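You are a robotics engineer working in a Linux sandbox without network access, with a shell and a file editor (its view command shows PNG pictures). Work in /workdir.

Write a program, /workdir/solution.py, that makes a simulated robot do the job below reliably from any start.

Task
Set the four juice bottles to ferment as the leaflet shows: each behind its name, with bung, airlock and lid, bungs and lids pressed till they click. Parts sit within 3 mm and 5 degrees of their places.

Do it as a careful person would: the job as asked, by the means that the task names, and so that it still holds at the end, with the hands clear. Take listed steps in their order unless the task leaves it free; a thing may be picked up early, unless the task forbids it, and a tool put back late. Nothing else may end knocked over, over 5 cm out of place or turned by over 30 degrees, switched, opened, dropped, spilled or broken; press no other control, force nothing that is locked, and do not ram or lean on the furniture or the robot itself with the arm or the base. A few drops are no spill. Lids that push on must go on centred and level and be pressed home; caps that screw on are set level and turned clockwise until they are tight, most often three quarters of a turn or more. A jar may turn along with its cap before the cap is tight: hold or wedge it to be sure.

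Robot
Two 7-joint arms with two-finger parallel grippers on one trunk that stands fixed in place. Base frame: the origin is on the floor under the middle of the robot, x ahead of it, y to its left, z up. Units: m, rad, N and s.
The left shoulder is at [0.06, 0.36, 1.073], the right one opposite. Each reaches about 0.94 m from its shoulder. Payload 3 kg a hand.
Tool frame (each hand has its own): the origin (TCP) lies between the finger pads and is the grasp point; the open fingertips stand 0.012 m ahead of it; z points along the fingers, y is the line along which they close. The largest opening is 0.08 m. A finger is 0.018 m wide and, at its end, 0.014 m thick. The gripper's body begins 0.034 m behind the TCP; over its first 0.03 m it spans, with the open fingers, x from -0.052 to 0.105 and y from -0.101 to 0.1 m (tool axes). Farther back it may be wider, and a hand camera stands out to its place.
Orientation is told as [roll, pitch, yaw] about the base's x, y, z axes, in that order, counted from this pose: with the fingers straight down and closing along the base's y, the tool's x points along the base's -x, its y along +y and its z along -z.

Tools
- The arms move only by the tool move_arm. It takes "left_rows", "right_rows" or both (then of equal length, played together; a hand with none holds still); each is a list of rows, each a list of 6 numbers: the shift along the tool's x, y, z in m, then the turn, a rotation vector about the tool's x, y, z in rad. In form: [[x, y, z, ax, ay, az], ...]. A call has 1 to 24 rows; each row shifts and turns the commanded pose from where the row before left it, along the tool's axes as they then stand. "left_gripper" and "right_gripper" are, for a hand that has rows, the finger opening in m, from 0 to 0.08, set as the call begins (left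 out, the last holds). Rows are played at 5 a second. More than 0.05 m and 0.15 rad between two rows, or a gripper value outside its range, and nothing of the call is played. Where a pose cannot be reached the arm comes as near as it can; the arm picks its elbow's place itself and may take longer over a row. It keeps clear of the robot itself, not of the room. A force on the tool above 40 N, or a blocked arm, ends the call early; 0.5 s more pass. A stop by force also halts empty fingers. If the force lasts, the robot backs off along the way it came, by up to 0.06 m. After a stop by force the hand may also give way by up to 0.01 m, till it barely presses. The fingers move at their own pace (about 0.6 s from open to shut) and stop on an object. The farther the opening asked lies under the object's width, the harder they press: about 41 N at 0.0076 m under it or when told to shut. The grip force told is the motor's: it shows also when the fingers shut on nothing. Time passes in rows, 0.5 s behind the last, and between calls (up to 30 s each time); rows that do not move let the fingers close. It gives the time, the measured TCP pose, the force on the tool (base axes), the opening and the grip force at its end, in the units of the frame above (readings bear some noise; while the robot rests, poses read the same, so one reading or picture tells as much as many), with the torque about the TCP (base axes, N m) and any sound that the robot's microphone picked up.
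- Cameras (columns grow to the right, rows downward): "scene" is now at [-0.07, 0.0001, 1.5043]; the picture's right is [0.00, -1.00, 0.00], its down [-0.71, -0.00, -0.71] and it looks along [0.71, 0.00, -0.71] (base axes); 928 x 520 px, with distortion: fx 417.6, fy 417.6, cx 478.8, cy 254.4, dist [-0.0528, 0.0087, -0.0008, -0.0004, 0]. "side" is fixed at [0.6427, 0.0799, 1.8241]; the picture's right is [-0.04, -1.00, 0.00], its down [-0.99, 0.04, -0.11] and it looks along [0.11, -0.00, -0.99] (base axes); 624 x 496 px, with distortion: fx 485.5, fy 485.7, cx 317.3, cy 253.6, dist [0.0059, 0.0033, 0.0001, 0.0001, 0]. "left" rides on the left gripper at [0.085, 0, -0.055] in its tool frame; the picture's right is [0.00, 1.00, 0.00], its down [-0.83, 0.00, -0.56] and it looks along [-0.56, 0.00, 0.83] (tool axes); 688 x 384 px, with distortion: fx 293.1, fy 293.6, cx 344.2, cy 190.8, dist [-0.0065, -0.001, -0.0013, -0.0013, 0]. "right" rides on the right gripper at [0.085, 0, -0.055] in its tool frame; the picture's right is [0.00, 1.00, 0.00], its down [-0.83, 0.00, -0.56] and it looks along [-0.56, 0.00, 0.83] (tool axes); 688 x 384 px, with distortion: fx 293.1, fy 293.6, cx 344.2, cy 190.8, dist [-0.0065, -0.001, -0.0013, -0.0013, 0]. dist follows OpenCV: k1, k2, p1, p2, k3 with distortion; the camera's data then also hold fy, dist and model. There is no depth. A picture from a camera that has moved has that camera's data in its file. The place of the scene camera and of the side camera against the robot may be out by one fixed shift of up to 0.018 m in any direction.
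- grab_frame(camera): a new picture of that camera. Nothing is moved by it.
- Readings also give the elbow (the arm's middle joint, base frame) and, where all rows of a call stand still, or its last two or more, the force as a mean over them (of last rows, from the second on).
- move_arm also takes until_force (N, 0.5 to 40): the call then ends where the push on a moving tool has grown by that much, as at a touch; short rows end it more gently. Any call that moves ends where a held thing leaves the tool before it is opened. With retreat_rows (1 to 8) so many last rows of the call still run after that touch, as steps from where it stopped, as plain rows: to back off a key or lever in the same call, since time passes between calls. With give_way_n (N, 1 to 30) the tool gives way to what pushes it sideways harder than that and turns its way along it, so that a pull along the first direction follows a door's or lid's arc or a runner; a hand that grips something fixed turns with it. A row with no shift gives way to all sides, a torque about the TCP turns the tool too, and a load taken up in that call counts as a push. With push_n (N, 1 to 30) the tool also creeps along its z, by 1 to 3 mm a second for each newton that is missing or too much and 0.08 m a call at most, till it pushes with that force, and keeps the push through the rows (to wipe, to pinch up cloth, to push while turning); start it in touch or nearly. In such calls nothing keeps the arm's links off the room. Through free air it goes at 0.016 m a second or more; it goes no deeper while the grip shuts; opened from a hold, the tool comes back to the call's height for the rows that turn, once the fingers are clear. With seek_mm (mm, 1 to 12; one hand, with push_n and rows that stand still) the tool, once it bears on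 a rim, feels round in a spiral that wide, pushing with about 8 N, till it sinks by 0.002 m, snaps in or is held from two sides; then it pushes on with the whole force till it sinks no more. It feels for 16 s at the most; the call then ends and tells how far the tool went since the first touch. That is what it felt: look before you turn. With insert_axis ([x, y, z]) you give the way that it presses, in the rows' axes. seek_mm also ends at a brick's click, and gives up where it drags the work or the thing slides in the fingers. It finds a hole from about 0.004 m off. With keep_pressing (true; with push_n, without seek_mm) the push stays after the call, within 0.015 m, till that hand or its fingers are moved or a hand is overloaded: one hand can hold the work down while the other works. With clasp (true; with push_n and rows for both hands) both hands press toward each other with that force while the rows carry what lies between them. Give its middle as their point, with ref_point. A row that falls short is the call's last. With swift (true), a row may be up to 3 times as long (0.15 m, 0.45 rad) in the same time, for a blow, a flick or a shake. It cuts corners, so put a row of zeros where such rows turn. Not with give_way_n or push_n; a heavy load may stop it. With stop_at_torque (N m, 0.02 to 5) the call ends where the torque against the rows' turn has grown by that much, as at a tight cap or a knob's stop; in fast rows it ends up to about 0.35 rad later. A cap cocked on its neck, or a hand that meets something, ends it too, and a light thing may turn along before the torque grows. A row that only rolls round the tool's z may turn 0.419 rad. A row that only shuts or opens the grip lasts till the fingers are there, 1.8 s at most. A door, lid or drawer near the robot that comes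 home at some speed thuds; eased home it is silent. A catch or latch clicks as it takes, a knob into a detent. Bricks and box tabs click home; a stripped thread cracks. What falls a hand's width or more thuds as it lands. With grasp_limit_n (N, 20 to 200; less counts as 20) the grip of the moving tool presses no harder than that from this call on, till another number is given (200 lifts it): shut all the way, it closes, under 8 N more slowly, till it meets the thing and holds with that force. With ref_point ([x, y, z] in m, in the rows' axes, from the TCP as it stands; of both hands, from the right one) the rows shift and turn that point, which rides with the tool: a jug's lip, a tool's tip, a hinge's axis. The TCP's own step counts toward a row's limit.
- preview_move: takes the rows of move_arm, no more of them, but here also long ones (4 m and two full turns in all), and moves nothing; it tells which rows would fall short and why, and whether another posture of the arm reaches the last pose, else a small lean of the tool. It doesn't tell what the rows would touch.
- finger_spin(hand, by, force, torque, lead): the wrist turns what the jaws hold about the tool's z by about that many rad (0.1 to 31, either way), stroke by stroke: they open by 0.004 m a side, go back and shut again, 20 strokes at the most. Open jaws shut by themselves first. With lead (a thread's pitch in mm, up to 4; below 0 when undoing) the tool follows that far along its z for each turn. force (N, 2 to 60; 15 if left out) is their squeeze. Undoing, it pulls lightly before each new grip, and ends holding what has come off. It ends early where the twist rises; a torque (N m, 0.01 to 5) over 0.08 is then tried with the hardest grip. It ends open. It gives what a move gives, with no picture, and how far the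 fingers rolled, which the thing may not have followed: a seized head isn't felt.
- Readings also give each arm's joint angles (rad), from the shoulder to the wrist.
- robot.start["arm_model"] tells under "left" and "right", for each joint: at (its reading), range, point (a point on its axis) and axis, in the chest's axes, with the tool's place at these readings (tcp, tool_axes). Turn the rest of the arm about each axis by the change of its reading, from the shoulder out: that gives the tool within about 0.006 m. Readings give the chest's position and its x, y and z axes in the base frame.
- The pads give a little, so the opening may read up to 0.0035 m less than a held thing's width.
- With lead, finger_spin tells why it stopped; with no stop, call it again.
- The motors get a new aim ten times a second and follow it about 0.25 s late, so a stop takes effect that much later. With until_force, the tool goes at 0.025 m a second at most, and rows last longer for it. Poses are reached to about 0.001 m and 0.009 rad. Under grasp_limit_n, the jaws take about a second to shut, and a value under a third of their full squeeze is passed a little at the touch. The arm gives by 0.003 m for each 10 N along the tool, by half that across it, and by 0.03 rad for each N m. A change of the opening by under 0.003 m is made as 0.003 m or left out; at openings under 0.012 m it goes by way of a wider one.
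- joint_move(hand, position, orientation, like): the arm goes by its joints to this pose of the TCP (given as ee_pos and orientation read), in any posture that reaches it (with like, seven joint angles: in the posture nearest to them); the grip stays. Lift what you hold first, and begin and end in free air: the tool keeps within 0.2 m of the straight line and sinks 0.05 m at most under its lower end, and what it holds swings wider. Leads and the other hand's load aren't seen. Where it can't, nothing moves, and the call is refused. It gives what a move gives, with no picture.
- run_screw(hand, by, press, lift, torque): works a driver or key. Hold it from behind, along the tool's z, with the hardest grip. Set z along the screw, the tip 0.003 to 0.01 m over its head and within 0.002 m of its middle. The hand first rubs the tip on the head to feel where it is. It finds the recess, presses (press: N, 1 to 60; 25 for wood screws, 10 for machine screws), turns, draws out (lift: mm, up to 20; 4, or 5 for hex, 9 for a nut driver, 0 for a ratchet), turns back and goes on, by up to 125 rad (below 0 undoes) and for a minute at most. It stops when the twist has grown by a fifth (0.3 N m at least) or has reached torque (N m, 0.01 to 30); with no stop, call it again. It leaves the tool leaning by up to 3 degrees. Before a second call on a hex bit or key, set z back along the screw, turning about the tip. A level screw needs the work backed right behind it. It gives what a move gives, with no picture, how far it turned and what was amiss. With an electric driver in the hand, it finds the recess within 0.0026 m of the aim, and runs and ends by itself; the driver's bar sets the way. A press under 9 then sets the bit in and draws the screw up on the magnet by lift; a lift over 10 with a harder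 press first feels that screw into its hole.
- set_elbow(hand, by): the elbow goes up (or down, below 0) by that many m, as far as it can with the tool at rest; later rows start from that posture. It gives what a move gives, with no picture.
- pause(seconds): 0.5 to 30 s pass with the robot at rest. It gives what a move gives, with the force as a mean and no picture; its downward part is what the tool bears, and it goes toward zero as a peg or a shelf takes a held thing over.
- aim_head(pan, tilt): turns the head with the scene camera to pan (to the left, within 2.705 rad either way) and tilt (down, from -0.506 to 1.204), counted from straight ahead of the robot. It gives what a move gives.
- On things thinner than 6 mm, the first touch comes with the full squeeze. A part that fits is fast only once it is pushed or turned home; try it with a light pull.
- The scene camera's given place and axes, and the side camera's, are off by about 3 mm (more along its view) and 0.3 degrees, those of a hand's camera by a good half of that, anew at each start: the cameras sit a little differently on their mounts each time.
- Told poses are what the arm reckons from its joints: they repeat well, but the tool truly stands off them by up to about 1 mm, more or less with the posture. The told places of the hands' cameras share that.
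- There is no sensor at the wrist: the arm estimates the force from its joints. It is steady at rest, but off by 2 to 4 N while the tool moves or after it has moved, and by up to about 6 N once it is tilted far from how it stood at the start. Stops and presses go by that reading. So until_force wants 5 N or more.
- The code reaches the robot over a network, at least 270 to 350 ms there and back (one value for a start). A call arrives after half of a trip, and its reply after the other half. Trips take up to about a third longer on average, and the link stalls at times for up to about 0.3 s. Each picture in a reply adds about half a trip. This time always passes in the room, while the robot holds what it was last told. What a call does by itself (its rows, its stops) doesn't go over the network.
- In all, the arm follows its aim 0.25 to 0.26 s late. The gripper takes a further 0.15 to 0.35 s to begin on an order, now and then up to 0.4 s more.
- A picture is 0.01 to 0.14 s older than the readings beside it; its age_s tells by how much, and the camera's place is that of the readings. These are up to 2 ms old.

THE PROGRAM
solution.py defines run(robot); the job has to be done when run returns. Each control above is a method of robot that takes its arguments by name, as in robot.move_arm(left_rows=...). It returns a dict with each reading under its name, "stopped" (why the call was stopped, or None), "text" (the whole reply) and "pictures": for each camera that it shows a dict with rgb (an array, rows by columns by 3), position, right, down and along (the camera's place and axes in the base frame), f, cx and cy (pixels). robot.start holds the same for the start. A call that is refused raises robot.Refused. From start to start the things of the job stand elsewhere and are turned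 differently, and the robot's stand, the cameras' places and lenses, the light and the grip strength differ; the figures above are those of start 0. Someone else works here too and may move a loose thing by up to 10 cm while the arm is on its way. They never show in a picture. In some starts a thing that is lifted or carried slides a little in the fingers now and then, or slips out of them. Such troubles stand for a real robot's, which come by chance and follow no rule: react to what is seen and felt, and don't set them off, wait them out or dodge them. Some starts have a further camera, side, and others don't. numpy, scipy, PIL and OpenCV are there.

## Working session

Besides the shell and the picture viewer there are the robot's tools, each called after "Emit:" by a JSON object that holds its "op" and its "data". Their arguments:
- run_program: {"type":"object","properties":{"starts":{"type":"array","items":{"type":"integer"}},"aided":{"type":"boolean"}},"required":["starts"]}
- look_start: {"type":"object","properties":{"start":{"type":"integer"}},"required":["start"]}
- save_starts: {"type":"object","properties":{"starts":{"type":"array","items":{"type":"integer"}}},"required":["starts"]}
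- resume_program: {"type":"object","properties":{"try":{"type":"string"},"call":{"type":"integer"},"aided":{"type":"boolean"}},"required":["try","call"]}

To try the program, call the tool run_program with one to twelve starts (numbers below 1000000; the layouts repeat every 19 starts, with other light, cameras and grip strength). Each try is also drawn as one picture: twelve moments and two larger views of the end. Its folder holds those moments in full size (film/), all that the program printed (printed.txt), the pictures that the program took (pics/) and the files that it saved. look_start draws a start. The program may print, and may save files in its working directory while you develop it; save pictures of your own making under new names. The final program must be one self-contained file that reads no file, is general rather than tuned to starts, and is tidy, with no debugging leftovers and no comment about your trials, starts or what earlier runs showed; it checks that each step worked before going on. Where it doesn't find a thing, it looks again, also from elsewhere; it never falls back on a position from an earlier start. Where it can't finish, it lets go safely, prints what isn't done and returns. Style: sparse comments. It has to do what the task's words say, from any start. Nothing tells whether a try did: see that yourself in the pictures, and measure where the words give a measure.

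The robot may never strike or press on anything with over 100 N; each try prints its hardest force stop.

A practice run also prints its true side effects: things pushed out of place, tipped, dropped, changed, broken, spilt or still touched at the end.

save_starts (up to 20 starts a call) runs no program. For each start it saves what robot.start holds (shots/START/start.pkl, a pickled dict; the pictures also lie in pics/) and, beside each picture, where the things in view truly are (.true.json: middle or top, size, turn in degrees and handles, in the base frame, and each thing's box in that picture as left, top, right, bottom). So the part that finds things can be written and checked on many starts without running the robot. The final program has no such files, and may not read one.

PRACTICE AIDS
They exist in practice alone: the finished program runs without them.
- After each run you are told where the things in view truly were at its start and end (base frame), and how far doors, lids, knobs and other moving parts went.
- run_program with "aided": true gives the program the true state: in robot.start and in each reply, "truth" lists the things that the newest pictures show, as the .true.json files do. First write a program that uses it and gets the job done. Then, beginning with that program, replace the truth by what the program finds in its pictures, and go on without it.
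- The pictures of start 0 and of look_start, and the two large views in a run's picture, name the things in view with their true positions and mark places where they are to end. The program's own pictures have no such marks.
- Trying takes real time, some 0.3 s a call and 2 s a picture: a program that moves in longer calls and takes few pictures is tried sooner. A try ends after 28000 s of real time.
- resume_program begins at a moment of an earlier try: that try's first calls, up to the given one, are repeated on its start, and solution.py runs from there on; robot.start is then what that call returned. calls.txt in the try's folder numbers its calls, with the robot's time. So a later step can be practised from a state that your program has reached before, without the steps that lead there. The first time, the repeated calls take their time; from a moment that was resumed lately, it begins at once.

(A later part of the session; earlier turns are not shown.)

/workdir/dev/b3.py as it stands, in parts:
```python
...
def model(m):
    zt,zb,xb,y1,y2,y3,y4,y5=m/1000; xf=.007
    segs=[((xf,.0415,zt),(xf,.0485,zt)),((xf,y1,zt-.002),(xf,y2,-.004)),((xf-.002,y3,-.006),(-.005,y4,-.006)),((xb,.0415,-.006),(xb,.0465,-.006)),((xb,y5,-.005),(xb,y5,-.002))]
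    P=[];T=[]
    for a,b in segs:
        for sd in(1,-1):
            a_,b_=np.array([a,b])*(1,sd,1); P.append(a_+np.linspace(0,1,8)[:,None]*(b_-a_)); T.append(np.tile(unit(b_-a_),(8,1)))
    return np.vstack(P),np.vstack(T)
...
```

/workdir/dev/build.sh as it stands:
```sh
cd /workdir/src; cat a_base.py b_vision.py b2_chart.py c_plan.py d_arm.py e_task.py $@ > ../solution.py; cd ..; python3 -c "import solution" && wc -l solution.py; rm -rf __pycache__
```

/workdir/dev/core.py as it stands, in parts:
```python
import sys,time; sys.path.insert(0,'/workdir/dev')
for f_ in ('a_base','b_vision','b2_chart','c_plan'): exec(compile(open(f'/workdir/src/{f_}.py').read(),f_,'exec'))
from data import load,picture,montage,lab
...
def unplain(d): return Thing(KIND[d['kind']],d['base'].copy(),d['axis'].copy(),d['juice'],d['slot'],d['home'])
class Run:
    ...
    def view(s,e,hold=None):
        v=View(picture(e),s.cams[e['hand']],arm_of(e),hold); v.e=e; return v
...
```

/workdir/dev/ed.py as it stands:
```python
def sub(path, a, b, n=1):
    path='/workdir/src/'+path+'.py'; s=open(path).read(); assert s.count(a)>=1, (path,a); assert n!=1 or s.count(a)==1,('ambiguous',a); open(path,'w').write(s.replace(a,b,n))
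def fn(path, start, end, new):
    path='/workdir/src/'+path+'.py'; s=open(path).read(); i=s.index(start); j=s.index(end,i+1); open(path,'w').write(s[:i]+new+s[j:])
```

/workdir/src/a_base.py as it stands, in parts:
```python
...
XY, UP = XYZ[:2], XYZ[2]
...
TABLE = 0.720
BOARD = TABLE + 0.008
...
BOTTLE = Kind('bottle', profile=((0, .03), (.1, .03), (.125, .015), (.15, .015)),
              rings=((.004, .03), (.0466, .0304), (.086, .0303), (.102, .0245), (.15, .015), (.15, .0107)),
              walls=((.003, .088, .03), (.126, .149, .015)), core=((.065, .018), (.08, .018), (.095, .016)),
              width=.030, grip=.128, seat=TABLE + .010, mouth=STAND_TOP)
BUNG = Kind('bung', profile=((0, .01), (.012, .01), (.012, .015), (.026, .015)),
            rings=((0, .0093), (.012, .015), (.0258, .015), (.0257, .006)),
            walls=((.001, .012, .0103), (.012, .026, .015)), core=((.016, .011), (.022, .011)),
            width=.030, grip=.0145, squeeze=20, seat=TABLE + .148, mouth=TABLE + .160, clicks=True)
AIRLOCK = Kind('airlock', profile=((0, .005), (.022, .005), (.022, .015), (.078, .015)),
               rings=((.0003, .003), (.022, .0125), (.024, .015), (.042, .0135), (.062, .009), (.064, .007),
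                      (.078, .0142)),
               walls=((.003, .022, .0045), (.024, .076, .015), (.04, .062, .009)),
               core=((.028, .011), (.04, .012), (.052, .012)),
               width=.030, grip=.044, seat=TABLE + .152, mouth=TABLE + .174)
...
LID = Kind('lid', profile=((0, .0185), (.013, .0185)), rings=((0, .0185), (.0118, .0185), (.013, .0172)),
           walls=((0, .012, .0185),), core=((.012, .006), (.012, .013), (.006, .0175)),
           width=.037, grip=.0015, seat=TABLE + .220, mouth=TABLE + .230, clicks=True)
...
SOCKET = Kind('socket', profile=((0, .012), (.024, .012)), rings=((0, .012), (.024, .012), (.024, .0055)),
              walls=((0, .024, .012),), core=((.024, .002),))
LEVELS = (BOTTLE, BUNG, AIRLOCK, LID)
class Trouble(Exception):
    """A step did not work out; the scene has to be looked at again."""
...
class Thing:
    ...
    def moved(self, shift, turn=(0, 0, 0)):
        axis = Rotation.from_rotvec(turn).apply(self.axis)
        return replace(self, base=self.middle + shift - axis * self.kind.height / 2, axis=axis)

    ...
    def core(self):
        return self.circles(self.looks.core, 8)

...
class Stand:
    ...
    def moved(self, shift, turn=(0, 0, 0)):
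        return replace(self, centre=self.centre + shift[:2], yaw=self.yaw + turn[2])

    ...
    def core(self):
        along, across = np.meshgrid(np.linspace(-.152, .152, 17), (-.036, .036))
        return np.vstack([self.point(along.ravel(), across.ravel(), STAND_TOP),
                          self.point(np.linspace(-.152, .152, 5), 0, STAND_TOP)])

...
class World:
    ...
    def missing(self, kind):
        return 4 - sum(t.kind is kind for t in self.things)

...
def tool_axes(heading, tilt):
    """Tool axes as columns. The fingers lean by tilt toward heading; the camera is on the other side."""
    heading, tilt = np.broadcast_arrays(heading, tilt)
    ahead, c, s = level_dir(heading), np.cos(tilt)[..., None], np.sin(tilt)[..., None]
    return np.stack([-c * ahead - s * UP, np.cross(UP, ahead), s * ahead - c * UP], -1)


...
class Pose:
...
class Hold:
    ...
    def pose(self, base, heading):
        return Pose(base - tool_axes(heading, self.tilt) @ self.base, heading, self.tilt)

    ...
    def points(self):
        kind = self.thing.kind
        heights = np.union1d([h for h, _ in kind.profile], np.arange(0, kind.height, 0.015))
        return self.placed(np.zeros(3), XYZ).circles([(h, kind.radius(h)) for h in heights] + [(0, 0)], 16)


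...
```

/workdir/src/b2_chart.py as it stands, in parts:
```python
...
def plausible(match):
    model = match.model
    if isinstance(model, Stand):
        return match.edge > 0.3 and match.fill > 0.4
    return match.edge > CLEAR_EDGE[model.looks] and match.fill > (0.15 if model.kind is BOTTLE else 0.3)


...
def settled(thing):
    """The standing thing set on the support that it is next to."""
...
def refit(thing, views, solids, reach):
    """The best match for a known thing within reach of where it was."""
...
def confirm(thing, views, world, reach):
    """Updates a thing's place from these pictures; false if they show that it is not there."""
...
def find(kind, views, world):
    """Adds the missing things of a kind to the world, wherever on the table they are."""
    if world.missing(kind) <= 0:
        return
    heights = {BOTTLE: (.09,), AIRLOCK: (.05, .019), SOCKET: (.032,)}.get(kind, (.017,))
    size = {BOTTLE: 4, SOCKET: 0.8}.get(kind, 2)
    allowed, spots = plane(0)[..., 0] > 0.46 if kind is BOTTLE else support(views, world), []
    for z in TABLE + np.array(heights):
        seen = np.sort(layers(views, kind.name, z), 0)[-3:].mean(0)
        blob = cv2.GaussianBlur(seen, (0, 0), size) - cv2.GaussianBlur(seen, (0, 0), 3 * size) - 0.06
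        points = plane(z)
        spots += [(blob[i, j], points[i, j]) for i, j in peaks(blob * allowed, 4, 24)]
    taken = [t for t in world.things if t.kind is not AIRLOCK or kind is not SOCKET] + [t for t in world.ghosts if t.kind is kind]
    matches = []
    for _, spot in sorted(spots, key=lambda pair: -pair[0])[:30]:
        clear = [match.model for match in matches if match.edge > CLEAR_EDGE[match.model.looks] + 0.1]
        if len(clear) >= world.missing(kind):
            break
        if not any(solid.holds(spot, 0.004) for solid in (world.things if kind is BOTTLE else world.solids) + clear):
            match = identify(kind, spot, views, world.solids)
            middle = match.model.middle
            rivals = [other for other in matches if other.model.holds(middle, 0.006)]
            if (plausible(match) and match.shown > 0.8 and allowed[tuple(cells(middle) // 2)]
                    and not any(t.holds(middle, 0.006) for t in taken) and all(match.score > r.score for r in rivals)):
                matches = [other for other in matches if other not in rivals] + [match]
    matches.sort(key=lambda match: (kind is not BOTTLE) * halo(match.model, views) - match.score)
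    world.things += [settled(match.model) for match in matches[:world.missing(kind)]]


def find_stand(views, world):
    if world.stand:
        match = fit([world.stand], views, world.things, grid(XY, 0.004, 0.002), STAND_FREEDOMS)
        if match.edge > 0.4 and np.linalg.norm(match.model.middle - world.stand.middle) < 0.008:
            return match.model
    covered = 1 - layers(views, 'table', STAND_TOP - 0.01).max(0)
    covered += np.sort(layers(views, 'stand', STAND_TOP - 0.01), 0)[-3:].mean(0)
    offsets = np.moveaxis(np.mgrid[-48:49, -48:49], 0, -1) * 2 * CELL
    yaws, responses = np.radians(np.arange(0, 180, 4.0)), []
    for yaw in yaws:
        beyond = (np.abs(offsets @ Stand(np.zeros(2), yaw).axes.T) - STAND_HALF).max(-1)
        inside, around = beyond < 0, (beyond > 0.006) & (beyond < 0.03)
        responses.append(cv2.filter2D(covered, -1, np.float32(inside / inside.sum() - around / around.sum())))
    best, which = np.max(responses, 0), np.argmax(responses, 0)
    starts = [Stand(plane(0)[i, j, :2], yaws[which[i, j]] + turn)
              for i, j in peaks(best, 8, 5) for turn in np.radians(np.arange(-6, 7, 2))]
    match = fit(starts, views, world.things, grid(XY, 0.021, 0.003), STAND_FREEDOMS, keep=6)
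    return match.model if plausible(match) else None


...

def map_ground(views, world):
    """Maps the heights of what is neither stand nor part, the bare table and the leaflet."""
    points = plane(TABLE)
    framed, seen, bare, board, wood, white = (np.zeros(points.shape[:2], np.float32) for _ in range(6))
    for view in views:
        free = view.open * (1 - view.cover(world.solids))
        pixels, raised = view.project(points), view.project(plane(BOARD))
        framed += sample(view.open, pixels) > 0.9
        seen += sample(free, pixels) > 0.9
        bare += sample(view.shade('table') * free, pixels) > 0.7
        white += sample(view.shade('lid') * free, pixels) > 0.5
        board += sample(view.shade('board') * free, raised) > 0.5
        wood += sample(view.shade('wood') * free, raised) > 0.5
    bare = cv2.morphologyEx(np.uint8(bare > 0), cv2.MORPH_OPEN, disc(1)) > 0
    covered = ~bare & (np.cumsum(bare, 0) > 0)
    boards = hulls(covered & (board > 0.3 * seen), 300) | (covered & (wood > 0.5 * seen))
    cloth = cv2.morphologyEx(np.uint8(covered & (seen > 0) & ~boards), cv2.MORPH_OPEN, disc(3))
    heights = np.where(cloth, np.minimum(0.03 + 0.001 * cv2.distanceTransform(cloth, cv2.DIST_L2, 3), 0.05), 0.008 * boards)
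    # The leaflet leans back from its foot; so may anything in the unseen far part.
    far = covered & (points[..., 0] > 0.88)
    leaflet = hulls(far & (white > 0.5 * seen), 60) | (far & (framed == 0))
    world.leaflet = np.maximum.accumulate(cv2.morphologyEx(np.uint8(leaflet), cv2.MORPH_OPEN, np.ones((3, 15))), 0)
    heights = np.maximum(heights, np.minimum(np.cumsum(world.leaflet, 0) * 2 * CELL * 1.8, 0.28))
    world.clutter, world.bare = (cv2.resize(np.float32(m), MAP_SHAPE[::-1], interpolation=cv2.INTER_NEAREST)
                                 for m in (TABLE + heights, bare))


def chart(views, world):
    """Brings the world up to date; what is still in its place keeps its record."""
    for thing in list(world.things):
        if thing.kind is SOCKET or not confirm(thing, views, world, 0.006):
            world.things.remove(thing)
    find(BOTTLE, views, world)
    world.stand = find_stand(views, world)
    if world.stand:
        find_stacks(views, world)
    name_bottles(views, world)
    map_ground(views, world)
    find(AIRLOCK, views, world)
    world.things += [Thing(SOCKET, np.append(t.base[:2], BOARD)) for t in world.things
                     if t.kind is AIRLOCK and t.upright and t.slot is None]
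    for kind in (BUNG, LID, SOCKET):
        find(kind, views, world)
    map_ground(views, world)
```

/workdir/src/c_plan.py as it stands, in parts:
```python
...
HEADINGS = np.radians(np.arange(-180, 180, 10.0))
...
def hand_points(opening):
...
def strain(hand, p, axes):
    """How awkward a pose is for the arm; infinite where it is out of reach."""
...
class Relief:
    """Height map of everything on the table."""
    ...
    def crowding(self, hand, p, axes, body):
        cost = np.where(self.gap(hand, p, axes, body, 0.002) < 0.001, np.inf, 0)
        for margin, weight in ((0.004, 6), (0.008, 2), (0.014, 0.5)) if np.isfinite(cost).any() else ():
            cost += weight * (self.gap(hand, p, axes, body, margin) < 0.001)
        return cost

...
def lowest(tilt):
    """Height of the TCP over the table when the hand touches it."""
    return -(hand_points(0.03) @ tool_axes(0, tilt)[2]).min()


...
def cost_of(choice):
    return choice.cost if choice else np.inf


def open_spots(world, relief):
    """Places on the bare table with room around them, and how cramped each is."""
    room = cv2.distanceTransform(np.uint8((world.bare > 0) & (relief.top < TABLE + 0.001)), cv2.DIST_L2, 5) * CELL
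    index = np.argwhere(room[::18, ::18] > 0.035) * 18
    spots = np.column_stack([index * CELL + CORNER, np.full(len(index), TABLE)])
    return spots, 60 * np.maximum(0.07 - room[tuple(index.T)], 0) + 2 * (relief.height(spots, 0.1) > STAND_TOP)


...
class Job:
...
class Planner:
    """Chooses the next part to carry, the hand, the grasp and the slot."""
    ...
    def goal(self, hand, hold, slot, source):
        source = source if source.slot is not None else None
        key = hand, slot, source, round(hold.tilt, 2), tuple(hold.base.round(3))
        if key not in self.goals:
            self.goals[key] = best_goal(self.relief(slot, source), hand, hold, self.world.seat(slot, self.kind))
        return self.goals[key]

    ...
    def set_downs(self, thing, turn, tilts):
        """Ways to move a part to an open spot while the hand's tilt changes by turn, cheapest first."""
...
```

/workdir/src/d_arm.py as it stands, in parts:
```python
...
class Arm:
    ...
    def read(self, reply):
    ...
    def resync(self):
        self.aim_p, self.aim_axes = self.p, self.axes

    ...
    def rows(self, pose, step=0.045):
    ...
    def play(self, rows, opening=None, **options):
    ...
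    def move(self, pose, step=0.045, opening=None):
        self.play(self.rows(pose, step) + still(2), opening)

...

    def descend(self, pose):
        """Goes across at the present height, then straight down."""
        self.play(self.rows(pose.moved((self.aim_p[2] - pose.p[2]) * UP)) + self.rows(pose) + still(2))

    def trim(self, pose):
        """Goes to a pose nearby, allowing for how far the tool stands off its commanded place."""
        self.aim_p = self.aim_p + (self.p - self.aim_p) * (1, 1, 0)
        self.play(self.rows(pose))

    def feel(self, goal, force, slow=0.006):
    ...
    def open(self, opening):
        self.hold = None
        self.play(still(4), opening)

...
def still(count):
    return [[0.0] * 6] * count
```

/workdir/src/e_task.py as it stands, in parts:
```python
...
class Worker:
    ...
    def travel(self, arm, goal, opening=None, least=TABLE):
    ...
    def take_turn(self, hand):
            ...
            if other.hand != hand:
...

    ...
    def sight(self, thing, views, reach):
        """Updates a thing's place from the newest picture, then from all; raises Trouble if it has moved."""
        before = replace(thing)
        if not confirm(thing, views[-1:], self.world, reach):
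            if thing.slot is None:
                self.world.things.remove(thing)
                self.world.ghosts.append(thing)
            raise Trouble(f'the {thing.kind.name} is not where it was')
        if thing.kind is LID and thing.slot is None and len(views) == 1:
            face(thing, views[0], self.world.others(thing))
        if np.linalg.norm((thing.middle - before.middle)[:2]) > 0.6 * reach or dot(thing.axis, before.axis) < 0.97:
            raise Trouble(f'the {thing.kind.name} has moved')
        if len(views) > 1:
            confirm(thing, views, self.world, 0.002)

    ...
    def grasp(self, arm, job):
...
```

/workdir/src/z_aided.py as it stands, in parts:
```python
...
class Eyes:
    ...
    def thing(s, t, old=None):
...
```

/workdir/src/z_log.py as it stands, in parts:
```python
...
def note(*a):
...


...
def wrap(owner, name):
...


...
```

View /workdir/dev/a.png

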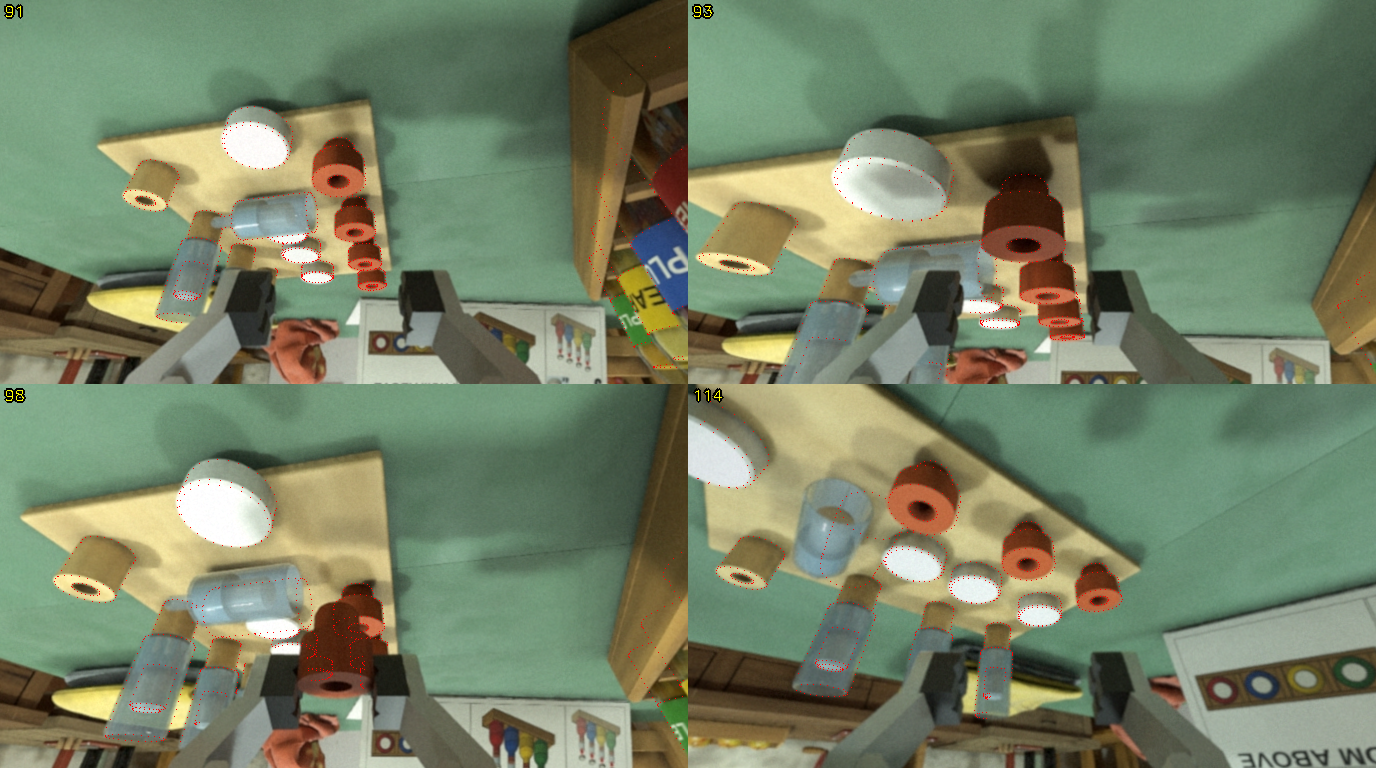

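```bash
cd /workdir; cp -r src old/src_v3; cat > /tmp/p4.py <<'E'
exec(open('/workdir/dev/ed.py').read())
sub('b2_chart',"match.fill > (0.15 if model.kind is BOTTLE else 0.3)","match.fill > {BOTTLE: 0.15, SOCKET: 0}.get(model.kind, 0.3)")
sub('b2_chart',"""    heights = {BOTTLE: (.09,), AIRLOCK: (.05, .019), SOCKET: (.032,)}.get(kind, (.017,))
    size = {BOTTLE: 4, SOCKET: 0.8}.get(kind, 2)
""","""    heights, size = {BOTTLE: (.09,), AIRLOCK: (.05, .019)}.get(kind, (.017,)), 4 if kind is BOTTLE else 2
""")
sub('b2_chart',"taken = [t for t in world.things if t.kind is not AIRLOCK or kind is not SOCKET] + [t for t in world.ghosts if t.kind is kind]",
 "taken = [t for t in world.things if t.kind is not SOCKET] + [t for t in world.ghosts if t.kind is kind]")
sub('b2_chart',"def find_stand(views, world):",'''def find_sockets(views, world):
    """There is one under each standing airlock, and the empty ones continue that row."""
    def known():
        return [t.base for t in world.things if t.kind is SOCKET]

    def vacant(base):
        return all(np.linalg.norm((base - other)[:2]) > 0.02 for other in known())
    world.things += [Thing(SOCKET, np.append(t.base[:2], BOARD)) for t in world.things
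                     if t.kind is AIRLOCK and t.upright and t.slot is None and vacant(t.base)]
    for a, b in permutations(known(), 2):
        for base in (2 * b - a, (a + b) / 2):
            if world.missing(SOCKET) > 0 and vacant(base):
                match = refit(Thing(SOCKET, base), views, world.solids, 0.006)
                world.things += [settled(match.model)] if plausible(match) else []


def find_stand(views, world):''')
sub('b2_chart',"if thing.kind is SOCKET or not confirm(","if not confirm(")
fn('b2_chart',"    world.things += [Thing(SOCKET, np.append(t.base[:2], BOARD)) for t in world.things\n                     if t.kind is AIRLOCK and t.upright and t.slot is None]\n","    map_ground(views, world)\n","""    find_sockets(views, world)
    find(BUNG, views, world)
    find(LID, views, world)
""")
fn('d_arm',"    def descend(","    def trim(",'''    def descend(self, pose):
        """Goes across at the present height, then straight down, where nothing should be met."""
        self.play(self.rows(pose.moved((self.aim_p[2] - pose.p[2]) * UP)) + still(1))
        self.play(self.rows(pose, 0.005) + still(2), until_force=12)
        if self.stopped:
            self.resync()
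            raise Trouble('something is in the way')

''')
E
python3 /tmp/p4.py; tail -18 src/b2_chart.py; grep -n "socket\|SOCKET" src/*.py | grep -v z_ | cut -c1-170; cat > dev/t19.py <<'E'
exec(open('/workdir/dev/core.py').read())
for run in sys.argv[1:]:
    r=Run(run); C=[i for i,e in enumerate(r.G) if e.get('charts')]; w=World(); o=[]
    for i in (C[0],C[0],C[-1]):
        V=[r.view(e) for e in r.G[i-5:i+1]]; t0=time.time()
        if i!=C[0]: w.things=[t for t in w.things if t.kind is SOCKET]+[unplain(t) for t in r.G[i]['things'] if t['kind']!='socket']
        chart(V,w); o.append(([w.missing(k) for k in LEVELS+(SOCKET,)],'%.0fs'%(time.time()-t0)))
    print(run[9:],o,[(1000*t.base).round().astype(int).tolist() for t in w.things if t.kind is SOCKET])
E
(python3 dev/t19.py 012_start1{33,34,37,39,41,43} > /tmp/a & python3 dev/t19.py 012_start1{44,45,46,48,49,51} > /tmp/b; wait); cat /tmp/a /tmp/b
```

```text
def chart(views, world):
    """Brings the world up to date; what is still in its place keeps its record."""
    for thing in list(world.things):
        if not confirm(thing, views, world, 0.006):
            world.things.remove(thing)
    find(BOTTLE, views, world)
    world.stand = find_stand(views, world)
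    if world.stand:
        find_stacks(views, world)
    name_bottles(views, world)
    map_ground(views, world)
    find(AIRLOCK, views, world)
    find_sockets(views, world)
    find(BUNG, views, world)
    find(LID, views, world)
    map_ground(views, world)


src/a_base.py:68:SOCKET = Kind('socket', profile=((0, .012), (.024, .012)), rings=((0, .012), (.024, .012), (.024, .0055)),
src/b2_chart.py:3:CLEAR_EDGE = {BOTTLE: 0.24, BUNG: 0.3, AIRLOCK: 0.2, AIRLOCK_SIDE: 0.22, LID: 0.3, SOCKET: 0.28}
src/b2_chart.py:38:    return match.edge > CLEAR_EDGE[model.looks] and match.fill > {BOTTLE: 0.15, SOCKET: 0}.get(model.kind, 0.3)
src/b2_chart.py:97:    elif thing.kind is not SOCKET and not (thing.kind is AIRLOCK and thing.upright):
src/b2_chart.py:142:        if not solid.doubted and solid.shade != 'socket' and np.linalg.norm(solid.middle - view.eye) < 0.35:
src/b2_chart.py:198:    taken = [t for t in world.things if t.kind is not SOCKET] + [t for t in world.ghosts if t.kind is kind]
src/b2_chart.py:215:def find_sockets(views, world):
src/b2_chart.py:218:        return [t.base for t in world.things if t.kind is SOCKET]
src/b2_chart.py:222:    world.things += [Thing(SOCKET, np.append(t.base[:2], BOARD)) for t in world.things
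src/b2_chart.py:226:            if world.missing(SOCKET) > 0 and vacant(base):
src/b2_chart.py:227:                match = refit(Thing(SOCKET, base), views, world.solids, 0.006)
src/b2_chart.py:349:    find_sockets(views, world)
src/b_vision.py:9:    'socket': [((.20, .80), (-.70, .15), (-2.5, -.55))],
133 [([0, 0, 0, 0, 0], '6s'), ([0, 0, 0, 0, 0], '4s'), ([0, 0, 0, 0, 0], '4s')] [[668, -285, 728], [794, -271, 728], [856, -265, 728], [731, -278, 728]]
134 [([0, 0, 0, 0, 0], '10s'), ([0, 0, 0, 0, 0], '4s'), ([0, 0, 0, 0, 0], '4s')] [[618, -344, 728], [806, -344, 728], [743, -344, 728], [680, -344, 728]]
137 [([0, 0, 0, 0, 0], '7s'), ([0, 0, 0, 0, 0], '3s'), ([0, 0, 0, 0, 0], '4s')] [[610, -336, 728], [674, -332, 728], [800, -325, 728], [737, -329, 728]]
139 [([0, 0, 0, 0, 0], '13s'), ([0, 0, 0, 0, 0], '3s'), ([0, 0, 0, 0, 0], '5s')] [[853, -297, 728], [666, -296, 728], [791, -296, 728], [729, -296, 728]]
141 [([0, 0, 0, 0, 0], '8s'), ([0, 0, 0, 0, 0], '4s'), ([0, 0, 0, 0, 0], '4s')] [[598, -332, 728], [787, -321, 728], [724, -324, 728], [661, -328, 728]]
143 [([0, 0, 0, 0, 0], '6s'), ([0, 0, 0, 0, 0], '3s'), ([0, 0, 0, 0, 0], '4s')] [[808, -342, 728], [619, -340, 728], [682, -340, 728], [745, -341, 728]]
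144 [([0, 0, 0, 0, 0], '7s'), ([0, 0, 0, 0, 0], '3s'), ([0, 0, 0, 0, 0], '3s')] [[605, -286, 728], [668, -286, 728], [795, -287, 728], [731, -287, 728]]
145 [([0, 0, 0, 0, 0], '7s'), ([0, 0, 0, 0, 0], '4s'), ([0, 0, 0, 0, 0], '4s')] [[795, -296, 728], [857, -297, 728], [732, -296, 728], [669, -296, 728]]
146 [([0, 0, 0, 0, 0], '20s'), ([0, 0, 0, 0, 0], '4s'), ([0, 0, 0, 0, 0], '5s')] [[806, -397, 728], [680, -397, 728], [743, -397, 728], [617, -397, 728]]
148 [([0, 0, 0, 0, 0], '6s'), ([0, 0, 0, 0, 0], '3s'), ([0, 0, 0, 0, 0], '4s')] [[646, -394, 728], [835, -391, 728], [709, -393, 728], [772, -392, 728]]
149 [([0, 0, 0, 0, 0], '16s'), ([0, 0, 0, 0, 0], '4s'), ([0, 0, 0, 0, 0], '4s')] [[768, -279, 728], [831, -281, 728], [642, -276, 728], [705, -277, 728]]
151 [([0, 0, 0, 0, 0], '15s'), ([0, 0, 0, 0, 0], '4s'), ([0, 0, 0, 0, 0], '4s')] [[617, -296, 728], [805, -296, 728], [680, -297, 728], [743, -296, 728]]
```

```bash
cd /workdir; grep -h "JOB lid" runs/012_start143/notes.txt runs/012_start148/notes.txt runs/012_start139/notes.txt | cut -c1-100; cat > src/z_mess.py <<'E'


MESS = [(LID, 125, (-55, -57)), (LID, 90, (-45, -50)), (LID, 125, (-55, -57))]
MESSED = []


@wrap(Worker, 'next_job')
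def _(old, s, searches):
    if not MESSED:
        MESSED.append(1)
        for t in s.world.things:
            t.home = t.slot is not None
    while MESS:
        kind, turn, tilts = MESS.pop(0)
        jobs = []
        for t in s.world.things:
            if t.kind is kind and t.upright and t.slot is None:
                jobs += Planner(s.world, kind).set_downs(t, np.radians(turn), tilts)[:1]
        if jobs:
            note('MESS', turn)
            job = min(jobs, key=cost_of)
            job.goal = job.goal.moved(0.004 * UP * (turn > 100))
            return job, kind
    return old(s, searches)
E
sh dev/build.sh z_log.py z_mess.py
```

```text
[252 484s] JOB lid right 0 True cost 1.8 [ 809.  -280.3  743.9] tilt 20 20 head -50 20 open 0.051
[273 520s] JOB lid right 1 True cost 0.4 [ 746.4 -279.5  741.5] tilt 0 -0 head 40 30 open 0.051
[295 558s] JOB lid right 2 True cost 0.4 [ 683.6 -278.6  742.9] tilt -10 -10 head 40 -20 open 0.051
[317 596s] JOB lid right 3 True cost 0.4 [ 625.9 -290.4  742.9] tilt -10 -10 head 50 40 open 0.051
[258 523s] JOB lid right 3 True cost 2.8 [ 645.1 -332.   744.4] tilt -30 -30 head -40 170 open 0.051
[281 569s] JOB lid right 2 True cost 0.7 [ 833.2 -328.9  742.9] tilt 10 10 head -30 20 open 0.051
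[304 613s] JOB lid right 0 True cost 0.1 [ 770.8 -330.   741.5] tilt 0 -0 head 40 20 open 0.051
[326 652s] JOB lid right 1 True cost 0.3 [ 708.  -331.   742.9] tilt -10 -10 head 40 -30 open 0.051
[274 558s] JOB lid left 3 True cost 6.4 [ 666.2 -234.5  744.4] tilt 30 30 head -20 -50 open 0.051
[298 608s] JOB lid right 2 True cost 3.3 [ 729.1 -234.4  744.4] tilt -30 -30 head -50 -170 open 0.05
[322 660s] JOB lid right 1 True cost 0.7 [ 791.6 -234.3  742.9] tilt 10 10 head -40 30 open 0.051
[344 702s] JOB lid right 0 True cost 1.9 [ 853.8 -234.1  742.9] tilt 10 10 head 40 20 open 0.051
2026 solution.py
```

Emit:
{"op": "resume_program", "data": {"try": "012_start143", "call": 252, "aided": true}}

```text
start 143: the program ran to its end; ended at 805 s after 162 calls; force stops 0; side effects: none; picture: runs/013_start143/film.png
truly, at the start (base frame, m): oak bottle stand middle [0.699, -0.002, 0.742], turned -8.0 degrees; apple juice bottle middle [0.736, 0.358, 0.803], turned 137.0 degrees; clear airlock middle [0.619, -0.34, 0.769], turned -91.0 degrees; pear juice bottle middle [0.643, 0.307, 0.803], turned -74.0 degrees; clear airlock middle [0.682, -0.341, 0.769], turned -91.0 degrees; plum juice bottle middle [0.761, 0.241, 0.803], turned -74.0 degrees; clear airlock middle [0.745, -0.342, 0.769], turned -91.0 degrees; cherry juice bottle middle [0.669, 0.215, 0.803], turned -74.0 degrees; clear airlock middle [0.808, -0.342, 0.769], turned -91.0 degrees; bored bung middle [0.636, -0.2, 0.741], turned 141.0 degrees; white airlock lid middle [0.626, -0.291, 0.735], turned 80.0 degrees; bored bung middle [0.684, -0.217, 0.741], turned -91.0 degrees; white airlock lid middle [0.683, -0.279, 0.735], turned -91.0 degrees; bored bung middle [0.747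, -0.218, 0.741], turned -91.0 degrees; white airlock lid middle [0.746, -0.28, 0.735], turned -91.0 degrees; bored bung middle [0.81, -0.218, 0.741], turned -91.0 degrees
truly, at the end (base frame, m): oak bottle stand middle [0.699, -0.002, 0.742], turned -8.0 degrees; apple juice bottle middle [0.587, 0.013, 0.805], turned 108.0 degrees; clear airlock middle [0.662, 0.004, 0.911], turned -111.0 degrees; pear juice bottle middle [0.661, 0.004, 0.805], turned -95.0 degrees; clear airlock middle [0.812, -0.017, 0.911], turned 90.0 degrees; plum juice bottle middle [0.736, -0.007, 0.805], turned -94.0 degrees; clear airlock middle [0.586, 0.013, 0.911], turned -51.0 degrees; cherry juice bottle middle [0.812, -0.017, 0.805], turned -94.0 degrees; clear airlock middle [0.736, -0.007, 0.911], turned -61.0 degrees; bored bung middle [0.812, -0.017, 0.881], turned -60.0 degrees; white airlock lid middle [0.586, 0.013, 0.947], turned 80.0 degrees; bored bung middle [0.661, 0.004, 0.881], turned -28.0 degrees; white airlock lid middle [0.662, 0.004, 0.947], turned -71.0 degrees; bored bung middle [0.736, -0.007, 0.881], turned -90.0 degrees; white airlock lid middle [0.736, -0.007, 0.947], turned -74.0 degrees; bored bung middle [0.587, 0.013, 0.881], turned -80.0 degrees
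Looking again: the fingers met something
Looking again: something is in the way
All four bottles are set to ferment.
[162 805s] end, real 457 s
```

```bash
cd /workdir; grep -vE "hold |heard|press" runs/013_start143/notes.txt | cut -c1-200 | head -70
```

```text
[13 506s] CHART 6 6s stand (array([698.7,  -2.3]), np.float64(172.3)) missing [0, 0, 0, 0] stacked 12 []
[13 506s] JOB lid right 0 True cost 1.8 [ 809.2 -280.5  743.9] tilt 20 20 head -50 20 open 0.051
[16 526s]   see lid None 1 e0.63 f0.92 s1.0 moved [-0.1  0.3  0. ] dz 0.9 tilt 0 err ?
[19 531s]   see lid None 1 e0.59 f0.89 s0.9 moved [ 0.2 -0.8  0. ] dz 0.1 tilt 0 err ?
[19 531s]   see lid None 2 e0.59 f0.92 s1.9 moved [ 0.1 -0.   0. ] dz 0.1 tilt 0 err ?
[26 544s]   see airlock 0 1 e0.49 f0.99 s1.0 moved [0.1 0.1 0. ] dz -0.3 tilt 0 err [-0.  -0.2 -0. ] tilt 0
[29 548s]   see airlock 0 1 e0.39 f0.99 s0.9 moved [-0.2  0.1 -0. ] dz -0.3 tilt 0 err [-0.2 -0.1 -0. ] tilt 0
[29 548s]   see airlock 0 2 e0.44 f0.99 s1.9 moved [ 0.3  0.  -0. ] dz -0.6 tilt 1 err [ 0.1 -0.1 -0. ] tilt 0
[31 553s]   lower True 2 left 1.3 F [-1.1 -0.8  4. ]
[37 562s]   see lid 0 1 e0.69 f0.99 s1.0 moved [-0.9 -1.  -0.8] dz 0.3 tilt 0 err ?
[37 562s] JOB lid right 1 True cost 0.4 [ 746.7 -279.8  741.5] tilt 0 -0 head 10 30 open 0.051
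[39 567s]   see lid None 1 e0.60 f0.97 s1.0 moved [-0.1 -0.1  0. ] dz -0.0 tilt 0 err [ 0.7  0.1 -0.5] tilt 0
[42 572s]   see lid None 1 e0.58 f0.96 s1.0 moved [-0.1 -0.1  0. ] dz -0.4 tilt 0 err [ 0.6 -0.  -0.5] tilt 0
[42 572s]   see lid None 2 e0.58 f0.97 s2.0 moved [0.3 0.1 0. ] dz -0.6 tilt 0 err [ 0.9  0.  -0.5] tilt 0
[49 585s]   see airlock 1 1 e0.53 f0.94 s1.0 moved [ 0.3 -0.1  0. ] dz -0.7 tilt 0 err [ 0.8 -0.5 -0. ] tilt 0
[52 590s]   see airlock 1 1 e0.37 f0.99 s0.9 moved [-0.2 -0.1 -0. ] dz -0.2 tilt 0 err [ 0.6 -0.5 -0. ] tilt 0
[52 590s]   see airlock 1 2 e0.45 f0.97 s1.9 moved [ 0.2  0.1 -0. ] dz -0.9 tilt 0 err [ 0.9 -0.4 -0. ] tilt 0
[54 594s]   lower True 2 left 1.3 F [-1.5 -0.5  4.5]
[60 603s]   see lid 1 1 e0.66 f0.99 s1.0 moved [-0.  -0.5 -2.2] dz 0.6 tilt 0 err [ 0.9 -0.4 -0.5] tilt 0
[60 603s] JOB lid right 2 True cost 0.3 [ 683.7 -279.   742.9] tilt -10 -10 head 10 90 open 0.051
[62 608s]   see lid None 1 e0.51 f0.98 s1.0 moved [-0.6 -0.2  0. ] dz 0.8 tilt 0 err [ 0.2 -0.2 -0.5] tilt 0
[65 613s]   see lid None 1 e0.55 f0.97 s1.0 moved [0.2 0.1 0. ] dz -0.1 tilt 0 err [ 0.4 -0.1 -0.5] tilt 0
[65 613s]   see lid None 2 e0.53 f0.98 s2.0 moved [0.1 0.  0. ] dz -0.1 tilt 0 err [ 0.4 -0.1 -0.5] tilt 0
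[72 626s]   see airlock 2 1 e0.47 f0.94 s1.0 moved [0.3 0.  0. ] dz -0.1 tilt 0 err [-0.1 -0.4 -0. ] tilt 0
[75 630s]   see airlock 2 1 e0.48 f0.99 s0.7 moved [-0.1 -0.2 -0. ] dz -0.3 tilt 0 err [-0.2 -0.7 -0. ] tilt 0
[75 630s]   see airlock 2 2 e0.47 f0.97 s1.7 moved [ 0.2  0.1 -0. ] dz -0.7 tilt 0 err [-0.  -0.5 -0. ] tilt 0
[77 635s]   lower True 2 left 1.1 F [-1.7  0.   6.2]
[83 645s]   see lid 2 1 e0.65 f0.99 s1.0 moved [-0.7 -0.5 -1.3] dz 1.1 tilt 0 err [ 0.1 -0.8 -0.5] tilt 0
[83 645s] JOB lid right 3 True cost 0.2 [ 626.  -291.1  742.9] tilt -10 -10 head 10 40 open 0.051
[85 649s]   see lid None 1 e0.59 f0.99 s1.0 moved [-0.2 -0.1  0. ] dz -0.4 tilt 0 err [-0.2 -0.2 -0.5] tilt 0
[88 654s]   see lid None 1 e0.57 f0.99 s1.0 moved [0.2 0.1 0. ] dz -0.3 tilt 0 err [ 0.  -0.1 -0.5] tilt 0
[88 654s]   see lid None 2 e0.58 f0.99 s2.0 moved [-0.2 -0.   0. ] dz -0.2 tilt 0 err [-0.1 -0.1 -0.5] tilt 0
[90 657s] TROUBLE the fingers met something
[104 682s] CHART 6 4s stand (array([698.2,  -2.3]), np.float64(172.4)) missing [0, 0, 0, 0] stacked 15 []
[104 682s] JOB lid right 3 True cost 1.3 [ 625.7 -291.4  742.9] tilt -10 -10 head -20 40 open 0.051
[107 694s]   see lid None 1 e0.58 f0.99 s1.0 moved [-0.1  0.6  0. ] dz 0.4 tilt 0 err [-0.4  0.1 -0.5] tilt 0
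[109 699s] TROUBLE something is in the way
[124 726s] CHART 6 4s stand (array([698.5,  -2.1]), np.float64(172.3)) missing [0, 0, 0, 0] stacked 15 []
[124 726s] JOB lid right 3 True cost 2.3 [ 625.8 -290.9  742.9] tilt -10 -10 head 40 40 open 0.051
[127 737s]   see lid None 1 e0.56 f0.99 s1.0 moved [-0.2 -0.3  0. ] dz 0.4 tilt 0 err [-0.4 -0.2 -0.5] tilt 0
[130 743s]   see lid None 1 e0.62 f0.98 s1.0 moved [0.1 0.4 0. ] dz -0.2 tilt 0 err [-0.3  0.1 -0.5] tilt 0
[130 743s]   see lid None 2 e0.59 f0.99 s2.0 moved [-0.  -0.1  0. ] dz -0.1 tilt 0 err [-0.3  0.  -0.5] tilt 0
[137 755s]   see airlock 3 1 e0.58 f0.98 s1.0 moved [ 0.2 -0.5  0. ] dz 0.1 tilt 0 err [ 0.4 -0.7 -0. ] tilt 0
[140 761s]   see airlock 3 1 e0.41 f0.99 s0.7 moved [ 0.2 -0.  -0. ] dz 0.2 tilt 0 err [ 0.6 -0.7 -0. ] tilt 0
[140 761s]   see airlock 3 2 e0.50 f0.98 s1.7 moved [-0.3 -0.1  0. ] dz 0.6 tilt 0 err [ 0.4 -0.8 -0. ] tilt 0
[142 766s]   lower True 2 left 1.5 F [-0.2 -0.6  0.1]
[148 775s]   see lid 3 1 e0.61 f0.99 s1.0 moved [ 0.2 -0.1 -0.3] dz 0.6 tilt 0 err [ 0.7 -0.7 -0.5] tilt 0
[161 798s] CHART 6 4s stand (array([698.5,  -2.1]), np.float64(172.4)) missing [0, 0, 0, 0] stacked 16 []
[162 805s] end, real 457 s
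```

```bash
cd /workdir; cat > src/z_mess.py <<'E'


MESS = [(LID, 95, (0.62, -0.50)), (LID, 60, (0.70, -0.12)), (LID, 95, (0.60, -0.14))]
SOCKETS = [(0.808, -0.342), (0.619, -0.340), (0.682, -0.340), (0.745, -0.341)]
MESSED = []


@wrap(Worker, 'next_job')
def _(old, s, searches):
    if not MESSED:
        MESSED.append(1)
        for t in s.world.things:
            t.home = t.slot is not None
        s.world.things += [Thing(SOCKET, np.array([x, y, BOARD])) for x, y in SOCKETS]
        for kind, tilt, xy in MESS:
            pl = Planner(s.world, kind)
            opts = [(pl.grip('right', t, -30, t), t) for t in s.world.things if t.kind is kind and t.upright and t.slot is None]
            grip, t = min(opts, key=lambda o: cost_of(o[0]))
            arm = s.take_turn('right')
            s.grasp(arm, Job(0, 'right', t, grip, None, 0))
            arm.move(arm.pose.moved(0.05 * UP), 0.02)
            relief, body = Relief(s.world), np.vstack([hand_points(0.05), arm.hold.points()])
            spots, cramp = open_spots(s.world, relief)
            best = []
            for sp, cr in zip(spots, cramp):
                p = np.tile(sp + (lowest(np.radians(tilt)) + (0.035 if tilt > 80 else 0.012)) * UP, (len(HEADINGS), 1))
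                ax = tool_axes(HEADINGS, np.radians(tilt))
                c = strain('right', p, ax) + cr + 8 * np.linalg.norm(sp[:2] - xy) + 20 * (sp[0] < 0.62)
                if np.isfinite(c).any():
                    c = c + relief.crowding('right', p, ax, body)
                    best.append((c.min(), tuple(p[0]), HEADINGS[c.argmin()]))
            c, p, h = min(best)
            note('MESS', c, p, h)
            s.travel(arm, Pose(np.array(p), h, np.radians(tilt)))
            arm.open(0.06)
            arm.move(arm.pose.moved(0.1 * UP))
        raise Trouble('mess made')
    return old(s, searches)
E
sh dev/build.sh z_log.py z_mess.py; python3 - <<'E'
exec(open('/workdir/dev/core.py').read())
for t in (60,80,95): print(t,lowest(np.radians(t)))
for t in (60,80,95):
    for xy in ((.62,-.5),(.7,-.12),(.8,-.5),(.85,-.15)):
        p=np.tile([*xy,TABLE+lowest(np.radians(t))+.035],(36,1)); print(t,xy,strain('right',p,tool_axes(HEADINGS,np.radians(t))).min().round(1),end='; ')
E
```

```text
2040 solution.py
60 0.061432667397366046
80 0.09315957158393294
95 0.11157290271944593
60 (0.62, -0.5) 0.8; 60 (0.7, -0.12) 0.8; 60 (0.8, -0.5) 1.0; 60 (0.85, -0.15) 1.1; 80 (0.62, -0.5) 0.9; 80 (0.7, -0.12) 1.0; 80 (0.8, -0.5) 1.2; 80 (0.85, -0.15) 1.5; 95 (0.62, -0.5) 0.9; 95 (0.7, -0.12) 1.2; 95 (0.8, -0.5) 1.4; 95 (0.85, -0.15) 1.8; 
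```

```bash
cd /workdir; sed -i 's/(0.035 if tilt > 80 else 0.012)/0.012/' src/z_mess.py; sh dev/build.sh z_log.py z_mess.py
```

```text
2040 solution.py
```

Emit:
{"op": "resume_program", "data": {"try": "012_start143", "call": 252, "aided": true}}

```text
start 143: the program ran to its end; ended at 886 s after 193 calls; force stops 0; side effects: none; picture: runs/014_start143/film.png
truly, at the start (base frame, m): oak bottle stand middle [0.699, -0.002, 0.742], turned -8.0 degrees; apple juice bottle middle [0.736, 0.358, 0.803], turned 137.0 degrees; clear airlock middle [0.619, -0.34, 0.769], turned -91.0 degrees; pear juice bottle middle [0.643, 0.307, 0.803], turned -74.0 degrees; clear airlock middle [0.682, -0.341, 0.769], turned -91.0 degrees; plum juice bottle middle [0.761, 0.241, 0.803], turned -74.0 degrees; clear airlock middle [0.745, -0.342, 0.769], turned -91.0 degrees; cherry juice bottle middle [0.669, 0.215, 0.803], turned -74.0 degrees; clear airlock middle [0.808, -0.342, 0.769], turned -91.0 degrees; bored bung middle [0.636, -0.2, 0.741], turned 141.0 degrees; white airlock lid middle [0.626, -0.291, 0.735], turned 80.0 degrees; bored bung middle [0.684, -0.217, 0.741], turned -91.0 degrees; white airlock lid middle [0.683, -0.279, 0.735], turned -91.0 degrees; bored bung middle [0.747, -0.218, 0.741], turned -91.0 degrees; white airlock lid middle [0.746, -0.28, 0.735], turned -91.0 degrees; bored bung middle [0.81, -0.218, 0.741], turned -91.0 degrees
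truly, at the end (base frame, m): oak bottle stand middle [0.699, -0.002, 0.742], turned -8.0 degrees; apple juice bottle middle [0.587, 0.013, 0.805], turned 108.0 degrees; clear airlock middle [0.661, 0.004, 0.911], turned -118.0 degrees; pear juice bottle middle [0.661, 0.004, 0.805], turned -95.0 degrees; clear airlock middle [0.812, -0.017, 0.911], turned 90.0 degrees; plum juice bottle middle [0.737, -0.007, 0.805], turned -94.0 degrees; clear airlock middle [0.587, 0.013, 0.911], turned -53.0 degrees; cherry juice bottle middle [0.812, -0.017, 0.805], turned -94.0 degrees; clear airlock middle [0.736, -0.007, 0.911], turned -61.0 degrees; bored bung middle [0.812, -0.017, 0.881], turned -60.0 degrees; white airlock lid middle [0.661, 0.004, 0.947], turned 107.0 degrees; bored bung middle [0.661, 0.004, 0.881], turned -28.0 degrees; white airlock lid middle [0.587, 0.013, 0.947], turned -33.0 degrees; bored bung middle [0.737, -0.007, 0.881], turned -90.0 degrees; white airlock lid middle [0.736, -0.007, 0.947], turned -101.0 degrees; bored bung middle [0.587, 0.013, 0.881], turned -80.0 degrees
Looking again: the part slipped out
Looking again: the lid has moved
All four bottles are set to ferment.
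[193 885s] end, real 573 s
```

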